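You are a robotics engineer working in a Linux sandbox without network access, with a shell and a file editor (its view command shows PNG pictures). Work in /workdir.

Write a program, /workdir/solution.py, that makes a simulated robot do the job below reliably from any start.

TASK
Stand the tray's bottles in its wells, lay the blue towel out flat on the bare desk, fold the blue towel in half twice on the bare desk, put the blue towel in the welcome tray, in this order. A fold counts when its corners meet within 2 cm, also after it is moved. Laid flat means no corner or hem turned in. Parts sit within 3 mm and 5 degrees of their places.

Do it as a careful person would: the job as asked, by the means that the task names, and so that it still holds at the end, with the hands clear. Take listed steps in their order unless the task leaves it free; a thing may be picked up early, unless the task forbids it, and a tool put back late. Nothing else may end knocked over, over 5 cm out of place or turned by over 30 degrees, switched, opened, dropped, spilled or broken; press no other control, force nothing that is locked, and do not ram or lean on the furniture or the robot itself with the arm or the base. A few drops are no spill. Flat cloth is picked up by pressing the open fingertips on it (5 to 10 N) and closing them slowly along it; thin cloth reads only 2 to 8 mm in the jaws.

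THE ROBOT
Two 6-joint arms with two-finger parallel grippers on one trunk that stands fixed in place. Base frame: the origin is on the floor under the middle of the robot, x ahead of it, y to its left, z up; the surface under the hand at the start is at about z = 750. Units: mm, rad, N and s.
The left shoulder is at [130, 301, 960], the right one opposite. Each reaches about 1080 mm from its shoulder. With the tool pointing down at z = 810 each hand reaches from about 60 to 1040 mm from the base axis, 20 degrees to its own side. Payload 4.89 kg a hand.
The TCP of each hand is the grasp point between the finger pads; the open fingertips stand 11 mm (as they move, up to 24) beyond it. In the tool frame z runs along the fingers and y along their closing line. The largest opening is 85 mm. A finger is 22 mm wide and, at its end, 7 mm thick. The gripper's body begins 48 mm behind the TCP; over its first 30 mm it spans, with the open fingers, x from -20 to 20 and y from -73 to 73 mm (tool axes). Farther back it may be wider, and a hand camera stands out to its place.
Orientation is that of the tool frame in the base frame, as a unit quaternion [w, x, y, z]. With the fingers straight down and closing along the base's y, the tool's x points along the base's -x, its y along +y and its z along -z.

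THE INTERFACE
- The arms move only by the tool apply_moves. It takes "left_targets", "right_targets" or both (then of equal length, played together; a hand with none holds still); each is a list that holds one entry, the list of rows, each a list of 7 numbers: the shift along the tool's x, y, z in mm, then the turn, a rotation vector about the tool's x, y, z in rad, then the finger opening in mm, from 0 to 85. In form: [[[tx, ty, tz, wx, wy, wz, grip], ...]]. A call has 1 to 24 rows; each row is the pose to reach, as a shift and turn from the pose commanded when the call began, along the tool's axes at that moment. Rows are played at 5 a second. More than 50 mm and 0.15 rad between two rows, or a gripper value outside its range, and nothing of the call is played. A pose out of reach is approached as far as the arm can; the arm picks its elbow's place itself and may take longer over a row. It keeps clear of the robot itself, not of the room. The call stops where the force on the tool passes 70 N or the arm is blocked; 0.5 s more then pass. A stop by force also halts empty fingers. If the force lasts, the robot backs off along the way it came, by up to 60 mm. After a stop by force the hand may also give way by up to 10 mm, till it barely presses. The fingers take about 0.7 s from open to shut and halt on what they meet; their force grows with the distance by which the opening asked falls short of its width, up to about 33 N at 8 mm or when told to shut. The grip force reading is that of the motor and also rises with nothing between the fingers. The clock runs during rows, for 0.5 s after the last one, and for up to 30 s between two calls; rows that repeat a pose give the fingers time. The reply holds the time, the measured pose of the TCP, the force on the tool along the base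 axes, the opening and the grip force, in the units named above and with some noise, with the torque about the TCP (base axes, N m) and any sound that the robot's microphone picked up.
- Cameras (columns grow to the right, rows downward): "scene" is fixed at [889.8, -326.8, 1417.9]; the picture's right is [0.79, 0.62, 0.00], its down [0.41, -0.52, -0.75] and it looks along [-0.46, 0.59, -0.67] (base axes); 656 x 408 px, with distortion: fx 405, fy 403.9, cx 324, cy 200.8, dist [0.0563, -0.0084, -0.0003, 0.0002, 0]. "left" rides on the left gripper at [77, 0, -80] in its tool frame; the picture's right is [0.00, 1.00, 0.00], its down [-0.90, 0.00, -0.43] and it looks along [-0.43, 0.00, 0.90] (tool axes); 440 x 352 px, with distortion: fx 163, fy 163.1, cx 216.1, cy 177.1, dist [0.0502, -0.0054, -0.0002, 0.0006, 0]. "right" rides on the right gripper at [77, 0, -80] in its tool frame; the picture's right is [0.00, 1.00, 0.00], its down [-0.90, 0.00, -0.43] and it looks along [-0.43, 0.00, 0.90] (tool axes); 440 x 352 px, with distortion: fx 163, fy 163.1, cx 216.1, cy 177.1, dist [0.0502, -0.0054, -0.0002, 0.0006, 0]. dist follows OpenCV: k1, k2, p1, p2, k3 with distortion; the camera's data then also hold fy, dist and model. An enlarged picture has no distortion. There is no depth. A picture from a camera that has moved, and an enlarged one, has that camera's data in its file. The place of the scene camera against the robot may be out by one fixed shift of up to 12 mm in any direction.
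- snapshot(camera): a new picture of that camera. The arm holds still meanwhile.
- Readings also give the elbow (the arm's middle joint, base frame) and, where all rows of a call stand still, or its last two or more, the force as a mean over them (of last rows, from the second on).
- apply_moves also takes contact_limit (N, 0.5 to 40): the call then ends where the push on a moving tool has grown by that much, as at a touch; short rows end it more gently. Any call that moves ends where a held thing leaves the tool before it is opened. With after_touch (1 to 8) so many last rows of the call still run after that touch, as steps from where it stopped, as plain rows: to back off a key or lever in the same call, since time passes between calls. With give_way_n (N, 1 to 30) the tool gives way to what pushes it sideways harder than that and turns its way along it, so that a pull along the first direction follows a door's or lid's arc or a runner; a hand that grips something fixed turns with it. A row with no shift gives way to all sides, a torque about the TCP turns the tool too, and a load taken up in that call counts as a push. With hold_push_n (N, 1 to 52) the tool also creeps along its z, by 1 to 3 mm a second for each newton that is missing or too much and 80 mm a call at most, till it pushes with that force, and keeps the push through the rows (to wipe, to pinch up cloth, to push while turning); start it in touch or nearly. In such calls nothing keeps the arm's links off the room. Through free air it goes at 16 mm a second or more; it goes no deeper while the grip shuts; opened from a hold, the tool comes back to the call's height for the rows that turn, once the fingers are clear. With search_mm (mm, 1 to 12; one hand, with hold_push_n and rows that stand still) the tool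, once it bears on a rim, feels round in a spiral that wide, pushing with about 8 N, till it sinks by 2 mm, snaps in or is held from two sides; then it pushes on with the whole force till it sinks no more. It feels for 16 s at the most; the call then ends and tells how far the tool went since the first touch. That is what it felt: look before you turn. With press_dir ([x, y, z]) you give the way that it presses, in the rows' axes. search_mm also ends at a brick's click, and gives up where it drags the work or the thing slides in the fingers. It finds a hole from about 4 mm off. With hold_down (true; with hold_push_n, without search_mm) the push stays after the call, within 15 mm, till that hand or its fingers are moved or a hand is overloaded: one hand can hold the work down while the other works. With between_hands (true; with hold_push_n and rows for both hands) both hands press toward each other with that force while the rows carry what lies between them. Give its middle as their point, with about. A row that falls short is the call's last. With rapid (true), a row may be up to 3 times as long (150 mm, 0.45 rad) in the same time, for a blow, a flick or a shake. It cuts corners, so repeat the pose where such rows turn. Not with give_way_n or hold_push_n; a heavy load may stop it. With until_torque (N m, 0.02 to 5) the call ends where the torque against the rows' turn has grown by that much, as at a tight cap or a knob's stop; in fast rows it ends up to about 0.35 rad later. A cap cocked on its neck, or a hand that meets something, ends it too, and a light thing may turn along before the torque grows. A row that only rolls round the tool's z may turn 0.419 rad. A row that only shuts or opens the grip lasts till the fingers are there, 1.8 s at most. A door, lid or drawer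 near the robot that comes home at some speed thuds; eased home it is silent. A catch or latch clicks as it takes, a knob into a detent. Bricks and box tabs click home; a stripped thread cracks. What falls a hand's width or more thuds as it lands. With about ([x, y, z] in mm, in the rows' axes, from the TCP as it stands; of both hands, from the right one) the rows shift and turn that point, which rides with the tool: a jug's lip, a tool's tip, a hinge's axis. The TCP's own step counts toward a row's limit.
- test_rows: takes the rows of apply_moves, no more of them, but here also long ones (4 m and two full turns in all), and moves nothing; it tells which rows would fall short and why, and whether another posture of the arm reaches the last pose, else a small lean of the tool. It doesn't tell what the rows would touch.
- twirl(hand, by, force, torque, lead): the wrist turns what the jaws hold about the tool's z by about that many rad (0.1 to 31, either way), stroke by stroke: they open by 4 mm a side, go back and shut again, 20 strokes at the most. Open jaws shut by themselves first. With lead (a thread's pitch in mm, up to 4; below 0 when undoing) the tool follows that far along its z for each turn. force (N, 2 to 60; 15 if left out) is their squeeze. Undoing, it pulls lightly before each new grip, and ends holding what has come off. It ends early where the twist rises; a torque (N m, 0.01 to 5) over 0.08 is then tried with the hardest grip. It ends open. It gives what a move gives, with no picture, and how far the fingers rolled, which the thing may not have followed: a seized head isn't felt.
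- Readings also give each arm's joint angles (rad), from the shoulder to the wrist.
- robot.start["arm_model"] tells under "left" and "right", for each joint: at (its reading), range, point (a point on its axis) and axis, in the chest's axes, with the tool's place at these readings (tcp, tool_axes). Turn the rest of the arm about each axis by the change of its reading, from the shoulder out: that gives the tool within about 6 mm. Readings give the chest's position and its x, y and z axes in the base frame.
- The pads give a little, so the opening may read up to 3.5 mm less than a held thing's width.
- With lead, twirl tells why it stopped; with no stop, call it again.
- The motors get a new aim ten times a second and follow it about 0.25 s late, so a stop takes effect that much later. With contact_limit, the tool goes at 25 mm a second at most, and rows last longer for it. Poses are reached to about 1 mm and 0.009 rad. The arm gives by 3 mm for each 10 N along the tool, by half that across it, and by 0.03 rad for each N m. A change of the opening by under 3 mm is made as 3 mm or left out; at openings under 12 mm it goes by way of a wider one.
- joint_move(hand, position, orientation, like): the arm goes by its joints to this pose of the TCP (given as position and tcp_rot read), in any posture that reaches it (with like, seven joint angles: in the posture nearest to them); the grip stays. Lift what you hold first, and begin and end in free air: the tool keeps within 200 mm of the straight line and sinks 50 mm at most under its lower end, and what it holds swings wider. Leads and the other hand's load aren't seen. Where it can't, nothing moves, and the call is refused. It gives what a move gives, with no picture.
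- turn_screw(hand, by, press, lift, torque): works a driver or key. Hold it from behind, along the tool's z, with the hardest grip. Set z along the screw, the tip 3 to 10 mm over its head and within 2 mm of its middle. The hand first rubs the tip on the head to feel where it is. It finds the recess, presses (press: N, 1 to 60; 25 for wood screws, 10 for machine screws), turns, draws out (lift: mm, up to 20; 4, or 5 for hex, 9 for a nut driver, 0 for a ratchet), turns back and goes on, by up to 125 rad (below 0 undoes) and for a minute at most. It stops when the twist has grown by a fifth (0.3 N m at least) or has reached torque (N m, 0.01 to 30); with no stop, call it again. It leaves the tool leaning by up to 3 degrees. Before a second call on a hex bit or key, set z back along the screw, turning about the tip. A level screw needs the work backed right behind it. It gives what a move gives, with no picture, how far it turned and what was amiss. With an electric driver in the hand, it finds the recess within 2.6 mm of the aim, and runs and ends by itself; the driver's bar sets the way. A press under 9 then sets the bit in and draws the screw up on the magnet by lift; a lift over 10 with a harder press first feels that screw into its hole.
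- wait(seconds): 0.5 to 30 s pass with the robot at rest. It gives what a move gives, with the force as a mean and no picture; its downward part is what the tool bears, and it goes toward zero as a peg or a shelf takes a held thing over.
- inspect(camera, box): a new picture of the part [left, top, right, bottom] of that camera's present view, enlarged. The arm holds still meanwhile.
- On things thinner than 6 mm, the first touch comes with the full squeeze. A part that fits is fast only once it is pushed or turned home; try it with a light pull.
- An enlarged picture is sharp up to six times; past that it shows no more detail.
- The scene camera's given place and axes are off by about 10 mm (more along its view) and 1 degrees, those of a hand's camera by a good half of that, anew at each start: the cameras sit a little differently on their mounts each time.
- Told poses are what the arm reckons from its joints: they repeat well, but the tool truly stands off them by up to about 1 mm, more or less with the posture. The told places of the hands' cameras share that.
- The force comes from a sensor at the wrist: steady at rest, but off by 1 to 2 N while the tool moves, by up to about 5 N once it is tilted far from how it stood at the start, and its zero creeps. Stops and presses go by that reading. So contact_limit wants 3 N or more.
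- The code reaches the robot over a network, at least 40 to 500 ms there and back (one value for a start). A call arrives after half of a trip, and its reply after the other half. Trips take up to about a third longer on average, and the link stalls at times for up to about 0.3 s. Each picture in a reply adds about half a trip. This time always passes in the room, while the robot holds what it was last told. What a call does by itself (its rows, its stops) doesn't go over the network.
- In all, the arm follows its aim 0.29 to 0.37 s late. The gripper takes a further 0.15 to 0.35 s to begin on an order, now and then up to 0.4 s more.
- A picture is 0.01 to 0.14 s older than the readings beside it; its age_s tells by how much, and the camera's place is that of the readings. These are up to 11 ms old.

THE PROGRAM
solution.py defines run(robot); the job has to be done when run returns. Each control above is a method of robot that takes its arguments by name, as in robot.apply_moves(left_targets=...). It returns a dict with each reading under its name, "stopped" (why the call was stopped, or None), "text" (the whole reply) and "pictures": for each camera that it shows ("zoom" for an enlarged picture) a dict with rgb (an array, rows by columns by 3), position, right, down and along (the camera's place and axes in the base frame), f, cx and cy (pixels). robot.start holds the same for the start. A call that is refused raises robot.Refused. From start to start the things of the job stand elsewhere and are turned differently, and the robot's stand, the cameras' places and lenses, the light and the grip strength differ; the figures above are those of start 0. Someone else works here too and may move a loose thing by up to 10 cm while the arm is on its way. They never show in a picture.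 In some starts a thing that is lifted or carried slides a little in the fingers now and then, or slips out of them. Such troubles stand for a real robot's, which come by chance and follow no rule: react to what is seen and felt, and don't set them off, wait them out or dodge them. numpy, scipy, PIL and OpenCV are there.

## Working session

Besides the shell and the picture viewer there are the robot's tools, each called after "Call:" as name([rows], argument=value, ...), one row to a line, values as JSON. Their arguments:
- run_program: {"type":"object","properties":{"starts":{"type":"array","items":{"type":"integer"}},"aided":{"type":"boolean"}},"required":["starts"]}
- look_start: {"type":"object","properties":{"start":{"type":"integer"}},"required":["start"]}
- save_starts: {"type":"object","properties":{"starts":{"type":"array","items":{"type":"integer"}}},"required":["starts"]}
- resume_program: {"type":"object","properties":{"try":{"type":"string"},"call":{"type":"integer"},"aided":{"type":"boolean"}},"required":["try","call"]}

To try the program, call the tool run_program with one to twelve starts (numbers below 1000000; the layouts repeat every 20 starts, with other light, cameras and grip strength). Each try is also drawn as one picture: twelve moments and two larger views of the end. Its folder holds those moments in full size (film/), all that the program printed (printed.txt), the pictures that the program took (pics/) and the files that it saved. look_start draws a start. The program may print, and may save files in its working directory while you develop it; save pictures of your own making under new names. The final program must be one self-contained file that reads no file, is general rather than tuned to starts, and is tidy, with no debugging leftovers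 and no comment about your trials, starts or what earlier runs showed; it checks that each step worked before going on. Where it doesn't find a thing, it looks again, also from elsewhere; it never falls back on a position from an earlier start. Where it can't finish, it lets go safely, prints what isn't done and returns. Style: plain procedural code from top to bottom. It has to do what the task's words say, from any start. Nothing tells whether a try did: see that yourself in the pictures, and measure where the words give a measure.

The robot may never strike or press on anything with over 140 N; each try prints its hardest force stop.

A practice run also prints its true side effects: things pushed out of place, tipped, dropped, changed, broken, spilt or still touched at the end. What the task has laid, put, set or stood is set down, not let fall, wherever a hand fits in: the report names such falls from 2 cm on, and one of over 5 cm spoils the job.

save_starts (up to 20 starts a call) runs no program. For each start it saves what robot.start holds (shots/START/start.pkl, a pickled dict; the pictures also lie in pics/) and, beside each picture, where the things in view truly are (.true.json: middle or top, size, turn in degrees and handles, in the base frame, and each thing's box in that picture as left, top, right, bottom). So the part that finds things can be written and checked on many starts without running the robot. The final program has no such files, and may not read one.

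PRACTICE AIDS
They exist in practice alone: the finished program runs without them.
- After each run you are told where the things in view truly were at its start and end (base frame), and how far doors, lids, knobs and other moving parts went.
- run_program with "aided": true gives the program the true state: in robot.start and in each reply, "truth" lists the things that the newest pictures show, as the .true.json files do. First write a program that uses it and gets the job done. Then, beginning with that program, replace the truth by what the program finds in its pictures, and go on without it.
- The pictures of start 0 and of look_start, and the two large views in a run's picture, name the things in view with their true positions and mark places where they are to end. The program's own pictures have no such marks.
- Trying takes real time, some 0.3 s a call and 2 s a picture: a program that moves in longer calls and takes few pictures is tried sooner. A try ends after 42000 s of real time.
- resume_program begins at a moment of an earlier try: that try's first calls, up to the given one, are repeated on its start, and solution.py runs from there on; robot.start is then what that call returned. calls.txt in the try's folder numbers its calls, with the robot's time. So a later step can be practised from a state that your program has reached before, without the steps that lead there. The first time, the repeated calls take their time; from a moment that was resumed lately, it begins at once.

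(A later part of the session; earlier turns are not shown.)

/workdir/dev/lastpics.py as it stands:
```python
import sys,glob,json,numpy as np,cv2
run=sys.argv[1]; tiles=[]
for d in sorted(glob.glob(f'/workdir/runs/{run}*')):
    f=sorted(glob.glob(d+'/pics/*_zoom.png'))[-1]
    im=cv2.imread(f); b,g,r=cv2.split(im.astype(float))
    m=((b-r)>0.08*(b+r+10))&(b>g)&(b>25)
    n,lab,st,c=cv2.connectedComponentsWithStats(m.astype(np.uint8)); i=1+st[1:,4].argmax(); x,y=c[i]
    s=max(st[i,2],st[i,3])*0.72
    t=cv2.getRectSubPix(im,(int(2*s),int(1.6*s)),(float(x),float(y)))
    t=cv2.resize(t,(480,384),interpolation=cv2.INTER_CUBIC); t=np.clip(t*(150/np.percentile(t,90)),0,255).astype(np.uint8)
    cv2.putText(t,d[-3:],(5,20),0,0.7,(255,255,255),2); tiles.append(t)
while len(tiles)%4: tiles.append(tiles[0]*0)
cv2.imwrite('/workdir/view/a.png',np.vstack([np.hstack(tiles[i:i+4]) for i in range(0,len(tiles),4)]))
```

Call:
run_program(starts=[506,507,508,509,510,511,514,517,518,519,500,501])

```text
start 506: the program ran to its end; ended at 449 s after 220 calls; force stops 0; side effects: none; picture: runs/101_start506/film.png
truly, at the start (base frame, mm): welcome tray middle [629.0, 148.0, 764.0], turned -84.0 degrees; mouthwash bottle middle [598.0, 250.0, 798.0], turned -84.0 degrees; mouthwash bottle middle [650.0, 183.0, 798.0], turned -84.0 degrees; mouthwash bottle middle [618.0, 107.0, 798.0], turned -84.0 degrees; blue towel middle [717.0, 511.0, 771.0], its own corners [[723.0, 557.0, 753.0], [794.0, 447.0, 753.0], [730.0, 392.0, 758.0], [614.0, 594.0, 754.0]], 29% lying open; bare desk top [715.0, 344.0, 750.0], turned -90.0 degrees; welcome tray top [625.0, 180.0, 756.0], turned -84.0 degrees
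truly, at the end (base frame, mm): welcome tray middle [629.0, 148.0, 764.0], turned -84.0 degrees; mouthwash bottle middle [579.0, 10.0, 798.0], turned -77.0 degrees; mouthwash bottle middle [642.0, 17.0, 798.0], turned -77.0 degrees; mouthwash bottle middle [706.0, 23.0, 798.0], turned -91.0 degrees; blue towel middle [627.0, 195.0, 768.0], its own corners [[678.0, 300.0, 759.0], [685.0, 290.0, 778.0], [681.0, 299.0, 771.0], [682.0, 309.0, 765.0]], 27% lying open; bare desk top [715.0, 344.0, 750.0], turned -90.0 degrees; welcome tray top [625.0, 180.0, 756.0], turned -84.0 degrees; white box middle [913.0, 100.0, 825.0], turned -93.0 degrees
Done.

start 507: the program ran to its end; ended at 844 s after 414 calls; force stops 0; side effects: none; picture: runs/101_start507/film.png
truly, at the start (base frame, mm): welcome tray middle [584.0, 155.0, 764.0], turned -91.0 degrees; mouthwash bottle middle [565.0, 260.0, 798.0], turned -91.0 degrees; mouthwash bottle middle [609.0, 187.0, 798.0], turned -91.0 degrees; mouthwash bottle middle [568.0, 116.0, 798.0], turned -91.0 degrees; blue towel middle [653.0, 527.0, 771.0], its own corners [[661.0, 571.0, 753.0], [729.0, 460.0, 753.0], [662.0, 410.0, 755.0], [545.0, 605.0, 753.0]], 30% lying open; bare desk top [665.0, 344.0, 750.0], turned -90.0 degrees; welcome tray top [584.0, 188.0, 756.0], turned -91.0 degrees; white box middle [862.0, 100.0, 825.0], turned -93.0 degrees
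truly, at the end (base frame, mm): welcome tray middle [583.0, 155.0, 764.0], turned -91.0 degrees; mouthwash bottle middle [582.0, 23.0, 798.0], turned -84.0 degrees; mouthwash bottle middle [518.0, 23.0, 798.0], turned 97.0 degrees; mouthwash bottle middle [646.0, 23.0, 798.0], turned -135.0 degrees; blue towel middle [578.0, 202.0, 768.0], its own corners [[645.0, 300.0, 767.0], [628.0, 311.0, 772.0], [640.0, 299.0, 775.0], [639.0, 300.0, 759.0]], 26% lying open; bare desk top [665.0, 344.0, 750.0], turned -90.0 degrees; welcome tray top [584.0, 188.0, 756.0], turned -91.0 degrees; white box middle [862.0, 100.0, 825.0], turned -93.0 degrees
Setback: stopped in row 20 (right hand): the held thing left the tool; the commanded pose is now the measured one
Setback: stopped in row 1 (left hand): the held thing left the tool; the commanded pose is now the measured one
Done.

start 508: the program ran to its end; ended at 626 s after 265 calls; force stops 0; side effects: none; picture: runs/101_start508/film.png
truly, at the start (base frame, mm): welcome tray middle [587.0, 2.0, 764.0], turned -92.0 degrees; mouthwash bottle middle [570.0, 108.0, 798.0], turned -92.0 degrees; mouthwash bottle middle [613.0, 35.0, 798.0], turned -92.0 degrees; mouthwash bottle middle [571.0, -36.0, 798.0], turned -92.0 degrees; blue towel middle [620.0, 375.0, 772.0], its own corners [[626.0, 423.0, 753.0], [694.0, 312.0, 753.0], [633.0, 253.0, 771.0], [517.0, 467.0, 753.0]], 30% lying open; bare desk top [665.0, 194.0, 750.0], turned -90.0 degrees; welcome tray top [588.0, 35.0, 756.0], turned -92.0 degrees; white box middle [862.0, -50.0, 825.0], turned -93.0 degrees
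truly, at the end (base frame, mm): welcome tray middle [587.0, 2.0, 764.0], turned -92.0 degrees; mouthwash bottle middle [519.0, -127.0, 798.0], turned -95.0 degrees; mouthwash bottle middle [583.0, -129.0, 798.0], turned -83.0 degrees; mouthwash bottle middle [646.0, -131.0, 798.0], turned -122.0 degrees; blue towel middle [590.0, 43.0, 768.0], its own corners [[663.0, 137.0, 764.0], [657.0, 145.0, 771.0], [665.0, 130.0, 776.0], [654.0, 135.0, 759.0]], 25% lying open; bare desk top [665.0, 194.0, 750.0], turned -90.0 degrees; welcome tray top [588.0, 35.0, 756.0], turned -92.0 degrees; white box middle [862.0, -50.0, 825.0], turned -93.0 degrees
Done.

start 509: the program ran to its end; ended at 510 s after 241 calls; force stops 0; side effects: none; picture: runs/101_start509/film.png
truly, at the start (base frame, mm): welcome tray middle [634.0, 104.0, 764.0], turned -85.0 degrees; mouthwash bottle middle [605.0, 207.0, 798.0], turned -85.0 degrees; mouthwash bottle middle [656.0, 140.0, 798.0], turned -85.0 degrees; mouthwash bottle middle [623.0, 64.0, 798.0], turned -85.0 degrees; blue towel middle [661.0, 470.0, 770.0], its own corners [[664.0, 518.0, 753.0], [737.0, 417.0, 754.0], [690.0, 352.0, 753.0], [551.0, 549.0, 754.0]], 31% lying open; bare desk top [715.0, 294.0, 750.0], turned -90.0 degrees; welcome tray top [631.0, 137.0, 756.0], turned -85.0 degrees
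truly, at the end (base frame, mm): welcome tray middle [634.0, 105.0, 764.0], turned -85.0 degrees; mouthwash bottle middle [582.0, -32.0, 798.0], turned -79.0 degrees; mouthwash bottle middle [646.0, -27.0, 798.0], turned -78.0 degrees; mouthwash bottle middle [709.0, -21.0, 798.0], turned -112.0 degrees; blue towel middle [631.0, 154.0, 768.0], its own corners [[694.0, 248.0, 759.0], [689.0, 251.0, 778.0], [692.0, 260.0, 771.0], [692.0, 258.0, 764.0]], 26% lying open; bare desk top [715.0, 294.0, 750.0], turned -90.0 degrees; welcome tray top [631.0, 137.0, 756.0], turned -85.0 degrees; white box middle [913.0, 50.0, 825.0], turned -93.0 degrees
Done.

start 510: the program ran to its end; ended at 738 s after 299 calls; force stops 0; side effects: none; picture: runs/101_start510/film.png
truly, at the start (base frame, mm): welcome tray middle [641.0, 37.0, 764.0], turned -94.0 degrees; mouthwash bottle middle [628.0, 143.0, 798.0], turned -94.0 degrees; mouthwash bottle middle [668.0, 68.0, 798.0], turned -94.0 degrees; mouthwash bottle middle [623.0, -1.0, 798.0], turned -94.0 degrees; blue towel middle [680.0, 340.0, 770.0], its own corners [[684.0, 387.0, 753.0], [760.0, 283.0, 753.0], [686.0, 214.0, 756.0], [574.0, 422.0, 753.0]], 30% lying open; bare desk top [715.0, 144.0, 750.0], turned -90.0 degrees; welcome tray top [643.0, 70.0, 756.0], turned -94.0 degrees; white box middle [912.0, -100.0, 825.0], turned -93.0 degrees
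truly, at the end (base frame, mm): welcome tray middle [640.0, 37.0, 764.0], turned -94.0 degrees; mouthwash bottle middle [567.0, -91.0, 798.0], turned -102.0 degrees; mouthwash bottle middle [631.0, -95.0, 798.0], turned -87.0 degrees; mouthwash bottle middle [694.0, -99.0, 798.0], turned -99.0 degrees; blue towel middle [640.0, 88.0, 768.0], its own corners [[709.0, 174.0, 759.0], [710.0, 178.0, 778.0], [709.0, 189.0, 764.0], [708.0, 188.0, 759.0]], 26% lying open; bare desk top [715.0, 144.0, 750.0], turned -90.0 degrees; welcome tray top [643.0, 70.0, 756.0], turned -94.0 degrees; white box middle [912.0, -100.0, 825.0], turned -93.0 degrees
Setback: the first fold is askew
Done.

start 511: the program ran to its end; ended at 416 s after 201 calls; force stops 0; side effects: none; picture: runs/101_start511/film.png
truly, at the start (base frame, mm): welcome tray middle [497.0, -68.0, 764.0], turned -94.0 degrees; mouthwash bottle middle [484.0, 38.0, 798.0], turned -94.0 degrees; mouthwash bottle middle [524.0, -37.0, 798.0], turned -94.0 degrees; mouthwash bottle middle [479.0, -106.0, 798.0], turned -94.0 degrees; blue towel middle [510.0, 312.0, 770.0], its own corners [[518.0, 358.0, 753.0], [584.0, 251.0, 754.0], [512.0, 190.0, 762.0], [403.0, 392.0, 753.0]], 31% lying open; bare desk top [565.0, 144.0, 750.0], turned -90.0 degrees; welcome tray top [499.0, -35.0, 756.0], turned -94.0 degrees; white box middle [762.0, -100.0, 825.0], turned -93.0 degrees
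truly, at the end (base frame, mm): welcome tray middle [497.0, -68.0, 764.0], turned -94.0 degrees; mouthwash bottle middle [425.0, -196.0, 798.0], turned -100.0 degrees; mouthwash bottle middle [488.0, -199.0, 798.0], turned -86.0 degrees; mouthwash bottle middle [552.0, -204.0, 798.0], turned -100.0 degrees; blue towel middle [500.0, -26.0, 768.0], its own corners [[569.0, 68.0, 759.0], [571.0, 61.0, 778.0], [573.0, 67.0, 771.0], [573.0, 73.0, 765.0]], 26% lying open; bare desk top [565.0, 144.0, 750.0], turned -90.0 degrees; welcome tray top [499.0, -36.0, 756.0], turned -94.0 degrees; white box middle [762.0, -100.0, 825.0], turned -93.0 degrees
Done.

start 514: the program ran to its end; ended at 1429 s after 572 calls; force stops 0; side effects: none; picture: runs/101_start514/film.png
truly, at the start (base frame, mm): welcome tray middle [607.0, 49.0, 764.0], turned -87.0 degrees; mouthwash bottle middle [582.0, 153.0, 798.0], turned -87.0 degrees; mouthwash bottle middle [630.0, 84.0, 798.0], turned -87.0 degrees; mouthwash bottle middle [594.0, 10.0, 798.0], turned -87.0 degrees; blue towel middle [632.0, 411.0, 770.0], its own corners [[643.0, 458.0, 753.0], [713.0, 347.0, 753.0], [641.0, 303.0, 756.0], [535.0, 494.0, 753.0]], 28% lying open; bare desk top [665.0, 244.0, 750.0], turned -90.0 degrees; welcome tray top [606.0, 82.0, 756.0], turned -87.0 degrees
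truly, at the end (base frame, mm): welcome tray middle [607.0, 49.0, 764.0], turned -87.0 degrees; mouthwash bottle middle [550.0, -86.0, 798.0], turned -84.0 degrees; mouthwash bottle middle [614.0, -82.0, 798.0], turned -84.0 degrees; mouthwash bottle middle [678.0, -79.0, 798.0], turned -96.0 degrees; blue towel middle [600.0, 94.0, 768.0], its own corners [[655.0, 196.0, 776.0], [656.0, 197.0, 759.0], [656.0, 203.0, 765.0], [657.0, 200.0, 771.0]], 26% lying open; bare desk top [665.0, 244.0, 750.0], turned -90.0 degrees; welcome tray top [605.0, 82.0, 756.0], turned -87.0 degrees; white box middle [862.0, 0.0, 825.0], turned -93.0 degrees
Setback: the towel's corners do not meet
Done.

start 517: the program ran to its end; ended at 582 s after 251 calls; force stops 0; side effects: none; picture: runs/101_start517/film.png
truly, at the start (base frame, mm): welcome tray middle [580.0, 159.0, 764.0], turned 94.0 degrees; mouthwash bottle middle [607.0, 55.0, 798.0], turned 94.0 degrees; mouthwash bottle middle [557.0, 124.0, 798.0], turned 94.0 degrees; mouthwash bottle middle [592.0, 199.0, 798.0], turned 94.0 degrees; blue towel middle [618.0, 460.0, 771.0], its own corners [[625.0, 508.0, 753.0], [696.0, 398.0, 753.0], [622.0, 340.0, 755.0], [516.0, 547.0, 753.0]], 29% lying open; bare desk top [665.0, 294.0, 750.0], turned -90.0 degrees; welcome tray top [582.0, 126.0, 756.0], turned 94.0 degrees; white box middle [863.0, 50.0, 825.0], turned -93.0 degrees
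truly, at the end (base frame, mm): welcome tray middle [580.0, 159.0, 764.0], turned 94.0 degrees; mouthwash bottle middle [507.0, 287.0, 798.0], turned 99.0 degrees; mouthwash bottle middle [571.0, 291.0, 798.0], turned 103.0 degrees; mouthwash bottle middle [635.0, 295.0, 798.0], turned 88.0 degrees; blue towel middle [583.0, 146.0, 768.0], its own corners [[648.0, 247.0, 765.0], [640.0, 253.0, 764.0], [648.0, 240.0, 778.0], [651.0, 233.0, 759.0]], 26% lying open; bare desk top [665.0, 294.0, 750.0], turned -90.0 degrees; welcome tray top [582.0, 126.0, 756.0], turned 94.0 degrees; white box middle [863.0, 50.0, 825.0], turned -93.0 degrees
Done.

start 518: the program ran to its end; ended at 514 s after 230 calls; force stops 0; side effects: none; picture: runs/101_start518/film.png
truly, at the start (base frame, mm): welcome tray middle [558.0, -6.0, 764.0], turned 93.0 degrees; mouthwash bottle middle [583.0, -110.0, 798.0], turned 93.0 degrees; mouthwash bottle middle [534.0, -40.0, 798.0], turned 93.0 degrees; mouthwash bottle middle [571.0, 34.0, 798.0], turned 93.0 degrees; blue towel middle [585.0, 377.0, 771.0], its own corners [[588.0, 424.0, 753.0], [656.0, 312.0, 753.0], [591.0, 261.0, 754.0], [476.0, 460.0, 753.0]], 28% lying open; bare desk top [615.0, 194.0, 750.0], turned -90.0 degrees; welcome tray top [559.0, -39.0, 756.0], turned 93.0 degrees; white box middle [812.0, -50.0, 825.0], turned -93.0 degrees
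truly, at the end (base frame, mm): welcome tray middle [557.0, -6.0, 764.0], turned 93.0 degrees; mouthwash bottle middle [486.0, 122.0, 798.0], turned 97.0 degrees; mouthwash bottle middle [551.0, 126.0, 798.0], turned 99.0 degrees; mouthwash bottle middle [614.0, 128.0, 798.0], turned 84.0 degrees; blue towel middle [560.0, -18.0, 768.0], its own corners [[625.0, 73.0, 759.0], [627.0, 71.0, 777.0], [624.0, 88.0, 767.0], [627.0, 88.0, 760.0]], 26% lying open; bare desk top [615.0, 194.0, 750.0], turned -90.0 degrees; welcome tray top [559.0, -39.0, 756.0], turned 93.0 degrees; white box middle [812.0, -50.0, 825.0], turned -93.0 degrees
Done.

start 519: the program ran to its end; ended at 771 s after 323 calls; force stops 0; side effects: none; picture: runs/101_start519/film.png
truly, at the start (base frame, mm): welcome tray middle [532.0, 152.0, 764.0], turned -93.0 degrees; mouthwash bottle middle [517.0, 258.0, 798.0], turned -93.0 degrees; mouthwash bottle middle [559.0, 184.0, 798.0], turned -93.0 degrees; mouthwash bottle middle [515.0, 114.0, 798.0], turned -93.0 degrees; blue towel middle [585.0, 527.0, 771.0], its own corners [[588.0, 574.0, 753.0], [656.0, 462.0, 753.0], [591.0, 411.0, 754.0], [476.0, 610.0, 753.0]], 28% lying open; bare desk top [615.0, 344.0, 750.0], turned -90.0 degrees; welcome tray top [534.0, 185.0, 756.0], turned -93.0 degrees
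truly, at the end (base frame, mm): welcome tray middle [532.0, 152.0, 764.0], turned -93.0 degrees; mouthwash bottle middle [462.0, 23.0, 798.0], turned -97.0 degrees; mouthwash bottle middle [526.0, 20.0, 798.0], turned -85.0 degrees; mouthwash bottle middle [589.0, 17.0, 798.0], turned -97.0 degrees; blue towel middle [533.0, 201.0, 768.0], its own corners [[599.0, 294.0, 759.0], [601.0, 293.0, 780.0], [598.0, 302.0, 771.0], [600.0, 305.0, 762.0]], 26% lying open; bare desk top [615.0, 344.0, 750.0], turned -90.0 degrees; welcome tray top [534.0, 185.0, 756.0], turned -93.0 degrees; white box middle [813.0, 100.0, 825.0], turned -93.0 degrees
Done.

start 500: the program ran to its end; ended at 561 s after 244 calls; force stops 0; side effects: none; picture: runs/101_start500/film.png
truly, at the start (base frame, mm): welcome tray middle [592.0, 103.0, 764.0], turned -86.0 degrees; mouthwash bottle middle [565.0, 206.0, 798.0], turned -86.0 degrees; mouthwash bottle middle [615.0, 138.0, 798.0], turned -86.0 degrees; mouthwash bottle middle [580.0, 63.0, 798.0], turned -86.0 degrees; blue towel middle [641.0, 472.0, 771.0], its own corners [[656.0, 516.0, 753.0], [717.0, 399.0, 753.0], [638.0, 362.0, 753.0], [549.0, 562.0, 753.0]], 29% lying open; bare desk top [665.0, 294.0, 750.0], turned -90.0 degrees; welcome tray top [590.0, 136.0, 756.0], turned -86.0 degrees; white box middle [863.0, 50.0, 825.0], turned -93.0 degrees
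truly, at the end (base frame, mm): welcome tray middle [592.0, 103.0, 764.0], turned -86.0 degrees; mouthwash bottle middle [538.0, -34.0, 798.0], turned -82.0 degrees; mouthwash bottle middle [601.0, -28.0, 798.0], turned -79.0 degrees; mouthwash bottle middle [665.0, -23.0, 798.0], turned -112.0 degrees; blue towel middle [591.0, 148.0, 769.0], its own corners [[658.0, 237.0, 759.0], [663.0, 235.0, 777.0], [662.0, 242.0, 771.0], [665.0, 244.0, 765.0]], 26% lying open; bare desk top [665.0, 294.0, 750.0], turned -90.0 degrees; welcome tray top [590.0, 136.0, 756.0], turned -86.0 degrees; white box middle [863.0, 50.0, 825.0], turned -93.0 degrees
Done.

start 501: the program ran to its end; ended at 411 s after 207 calls; force stops 0; side effects: none; picture: runs/101_start501/film.png
truly, at the start (base frame, mm): welcome tray middle [497.0, 210.0, 764.0], turned -94.0 degrees; mouthwash bottle middle [485.0, 316.0, 798.0], turned -94.0 degrees; mouthwash bottle middle [525.0, 241.0, 798.0], turned -94.0 degrees; mouthwash bottle middle [479.0, 172.0, 798.0], turned -94.0 degrees; blue towel middle [519.0, 466.0, 772.0], its own corners [[527.0, 509.0, 753.0], [595.0, 401.0, 753.0], [514.0, 347.0, 790.0], [412.0, 546.0, 753.0]], 30% lying open; bare desk top [565.0, 294.0, 750.0], turned -90.0 degrees; welcome tray top [500.0, 243.0, 756.0], turned -94.0 degrees; white box middle [763.0, 50.0, 825.0], turned -93.0 degrees
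truly, at the end (base frame, mm): welcome tray middle [497.0, 210.0, 764.0], turned -94.0 degrees; mouthwash bottle middle [423.0, 84.0, 798.0], turned -102.0 degrees; mouthwash bottle middle [487.0, 79.0, 798.0], turned -87.0 degrees; mouthwash bottle middle [550.0, 74.0, 798.0], turned -100.0 degrees; blue towel middle [502.0, 258.0, 768.0], its own corners [[574.0, 347.0, 759.0], [573.0, 349.0, 778.0], [574.0, 353.0, 771.0], [578.0, 350.0, 765.0]], 26% lying open; bare desk top [565.0, 294.0, 750.0], turned -90.0 degrees; welcome tray top [500.0, 243.0, 756.0], turned -94.0 degrees; white box middle [763.0, 50.0, 825.0], turned -93.0 degrees
Done.
```

```bash
cd /workdir && cat > /tmp/e101.txt <<'E'
506 [[678.0, 300.0, 759.0], [685.0, 290.0, 778.0], [681.0, 299.0, 771.0], [682.0, 309.0, 765.0]]
507 [[645.0, 300.0, 767.0], [628.0, 311.0, 772.0], [640.0, 299.0, 775.0], [639.0, 300.0, 759.0]]
508 [[663.0, 137.0, 764.0], [657.0, 145.0, 771.0], [665.0, 130.0, 776.0], [654.0, 135.0, 759.0]]
509 [[694.0, 248.0, 759.0], [689.0, 251.0, 778.0], [692.0, 260.0, 771.0], [692.0, 258.0, 764.0]]
510 [[709.0, 174.0, 759.0], [710.0, 178.0, 778.0], [709.0, 189.0, 764.0], [708.0, 188.0, 759.0]]
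511 [[569.0, 68.0, 759.0], [571.0, 61.0, 778.0], [573.0, 67.0, 771.0], [573.0, 73.0, 765.0]]
514 [[655.0, 196.0, 776.0], [656.0, 197.0, 759.0], [656.0, 203.0, 765.0], [657.0, 200.0, 771.0]]
517 [[648.0, 247.0, 765.0], [640.0, 253.0, 764.0], [648.0, 240.0, 778.0], [651.0, 233.0, 759.0]]
518 [[625.0, 73.0, 759.0], [627.0, 71.0, 777.0], [624.0, 88.0, 767.0], [627.0, 88.0, 760.0]]
519 [[599.0, 294.0, 759.0], [601.0, 293.0, 780.0], [598.0, 302.0, 771.0], [600.0, 305.0, 762.0]]
500 [[658.0, 237.0, 759.0], [663.0, 235.0, 777.0], [662.0, 242.0, 771.0], [665.0, 244.0, 765.0]]
501 [[574.0, 347.0, 759.0], [573.0, 349.0, 778.0], [574.0, 353.0, 771.0], [578.0, 350.0, 765.0]]
E
python3 dev/ends.py < /tmp/e101.txt; cat dev/ends.py; python3 dev/lastpics.py 101
```

```text
506 XY 19.2 3D 23.2 [[4, 9, 6], [3, -1, 12], [7, -10, 19]]
507 XY 20.2 3D 20.9 [[6, 0, 8], [-11, 11, 13], [1, -1, 16]]
508 XY 17.0 3D 20.9 [[9, 2, 5], [3, 10, 12], [11, -5, 17]]
509 XY 12.2 3D 19.9 [[-2, 10, 5], [-2, 12, 12], [-5, 3, 19]]
510 XY 15.0 3D 21.6 [[-1, 14, 0], [0, 15, 5], [1, 4, 19]]
511 XY 12.2 3D 20.3 [[4, 5, 6], [4, -1, 12], [2, -7, 19]]
514 XY 7.1 3D 17.1 [[0, 6, 6], [1, 3, 12], [-1, -1, 17]]
517 XY 22.8 3D 23.4 [[-11, 20, 5], [-3, 14, 6], [-3, 7, 19]]
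518 XY 17.3 3D 24.0 [[2, 15, 1], [-1, 15, 8], [2, -2, 18]]
519 XY 12.0 3D 21.7 [[1, 11, 3], [-1, 8, 12], [2, -1, 21]]
500 XY 9.9 3D 18.8 [[7, 7, 6], [4, 5, 12], [5, -2, 18]]
501 XY 6.0 3D 19.1 [[4, 3, 6], [0, 6, 12], [-1, 2, 19]]
import sys,re,ast,numpy as np
# stdin: lines "start [[..],[..],[..],[..]]"
for l in sys.stdin:
    m=re.match(r'\s*(\d+)\s+(\[\[.*\]\])',l)
    if not m: continue
    c=np.array(ast.literal_eval(m.group(2)),float); c=c[np.argsort(c[:,2],kind='stable')]
    d=c[:,None]-c
    print(m.group(1),'XY %.1f'%np.linalg.norm(d[...,:2],axis=-1).max(),'3D %.1f'%np.linalg.norm(d,axis=-1).max(),(c-c[0])[1:].astype(int).tolist())Traceback (most recent call last):
  File "/workdir/dev/lastpics.py", line 7, in <module>
    n,lab,st,c=cv2.connectedComponentsWithStats(m.astype(np.uint8)); i=1+st[1:,4].argmax(); x,y=c[i]
                                                                         ~~~~~~~~~~~~~~~^^
ValueError: attempt to get argmax of an empty sequence
```

View /workdir/view/a.png

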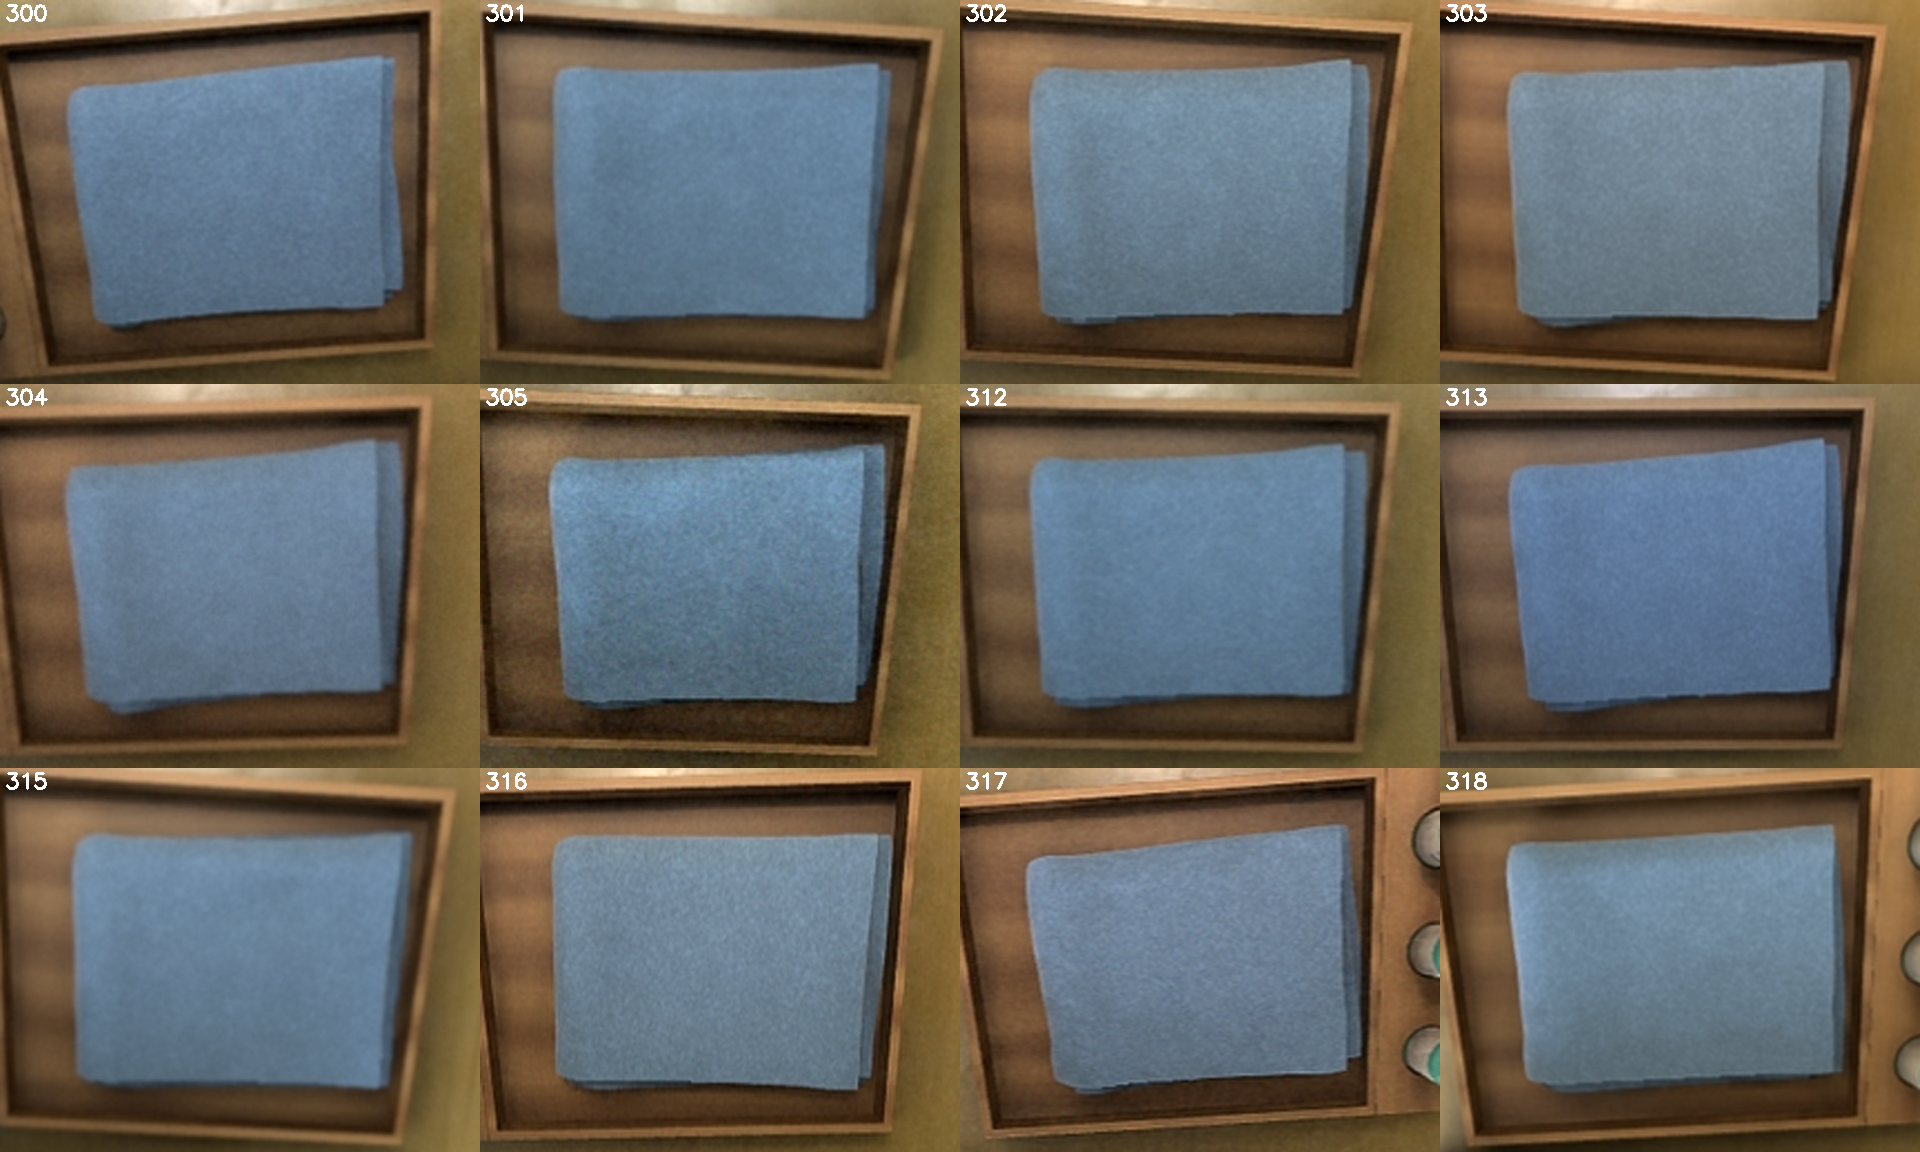

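```bash
cd /workdir && cat dev/lastpics.py; for s in 507 517 506 518 508; do echo $s; ls runs/101_start$s/pics/*.png | tail -14 | xargs -n1 basename | tr '\n' ' '; echo; done; ls dev
```

```text
import sys,glob,json,numpy as np,cv2
run=sys.argv[1]; tiles=[]
for d in sorted(glob.glob(f'/workdir/runs/{run}*')):
    f=sorted(glob.glob(d+'/pics/*_zoom.png'))[-1]
    im=cv2.imread(f); b,g,r=cv2.split(im.astype(float))
    m=((b-r)>0.08*(b+r+10))&(b>g)&(b>25)
    n,lab,st,c=cv2.connectedComponentsWithStats(m.astype(np.uint8)); i=1+st[1:,4].argmax(); x,y=c[i]
    s=max(st[i,2],st[i,3])*0.72
    t=cv2.getRectSubPix(im,(int(2*s),int(1.6*s)),(float(x),float(y)))
    t=cv2.resize(t,(480,384),interpolation=cv2.INTER_CUBIC); t=np.clip(t*(150/np.percentile(t,90)),0,255).astype(np.uint8)
    cv2.putText(t,d[-3:],(5,20),0,0.7,(255,255,255),2); tiles.append(t)
while len(tiles)%4: tiles.append(tiles[0]*0)
cv2.imwrite('/workdir/view/a.png',np.vstack([np.hstack(tiles[i:i+4]) for i in range(0,len(tiles),4)]))
507
415_zoom.png 418_zoom.png 420_zoom.png 425_zoom.png 428_zoom.png 430_zoom.png 444_zoom.png 447_zoom.png 449_zoom.png 451_zoom.png 457_zoom.png 460_zoom.png 462_zoom.png 466_zoom.png 
517
241_zoom.png 243_zoom.png 245_zoom.png 251_zoom.png 254_zoom.png 256_zoom.png 270_zoom.png 273_zoom.png 275_zoom.png 278_zoom.png 284_zoom.png 286_zoom.png 289_zoom.png 294_zoom.png 
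506
207_zoom.png 209_zoom.png 211_zoom.png 217_zoom.png 220_zoom.png 222_zoom.png 237_zoom.png 240_zoom.png 242_zoom.png 244_zoom.png 251_zoom.png 253_zoom.png 255_zoom.png 259_zoom.png 
518
215_zoom.png 219_zoom.png 221_zoom.png 235_zoom.png 238_zoom.png 241_zoom.png 243_zoom.png 249_zoom.png 251_zoom.png 253_zoom.png 260_zoom.png 262_zoom.png 265_zoom.png 270_zoom.png 
508
256_zoom.png 258_zoom.png 260_zoom.png 269_zoom.png 271_zoom.png 273_zoom.png 279_zoom.png 282_zoom.png 284_zoom.png 298_zoom.png 301_zoom.png 303_zoom.png 305_zoom.png 310_zoom.png 
b.sh
base.py
bot.py
bot6.py
capev.py
capstat.py
creep.py
cv.py
cvev.py
ds.pkl
e1.py
e2.py
e3.py
e4.py
e5.py
e6.py
ends.py
ends_097.txt
ev.py
ev2.py
f.sh
f1.py
f1cv.py
final.sh
folds.py
fp.py
gap.py
hem.py
hooks.py
kin.py
kv.py
l.sh
last.sh
lastn.sh
lastpics.py
lay.py
lg.sh
lib.py
lint.py
mk.sh
mkds.py
montage.py
mp.py
pat.py
pats.py
q.sh
r_all.py
r_b2.py
r_bottles.py
r_common.py
r_e2e.py
r_f2.py
r_f3.py
r_flat.py
r_g.py
r_grip.py
r_j.py
r_k.py
r_knot.py
r_knot2.py
r_knot3.py
r_mid.py
r_p.py
r_pat.py
r_q.py
r_seat.py
r_smooth.py
r_strip.py
r_stroke.py
r_t2.py
r_t3.py
r_t4.py
r_tr.py
r_tst.py
see1.py
solution_097.py
solution_101.py
src_018
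src_034
src_035
src_051
src_057
src_069
src_078
src_091
src_094
src_097
src_099
src_101
st.py
strokes.py
sub.py
surveys.py
sv.py
tc.py
trans.py
transp.py
wb.pkl
x.sh
```

```bash
cd /workdir && cat > dev/seq.py <<'E'
import sys,glob,numpy as np,cv2
d=sys.argv[1]; n=int(sys.argv[2]); tiles=[]
for f in sorted(glob.glob(f'/workdir/runs/{d}/pics/*_zoom.png'))[-n:]:
    t=cv2.resize(cv2.imread(f),(480,384),interpolation=cv2.INTER_CUBIC); t=np.clip(t*(150/np.percentile(t,90)),0,255).astype(np.uint8)
    cv2.putText(t,f[-12:-9],(5,20),0,0.7,(255,255,255),2); tiles.append(t)
while len(tiles)%4: tiles.append(tiles[0]*0)
cv2.imwrite('/workdir/view/'+(sys.argv[3] if len(sys.argv)>3 else 'a')+'.png',np.vstack([np.hstack(tiles[i:i+4]) for i in range(0,len(tiles),4)]))
E
python3 dev/seq.py 101_start517 16 a; python3 dev/seq.py 101_start507 16 b
```

```text
(no output)
```

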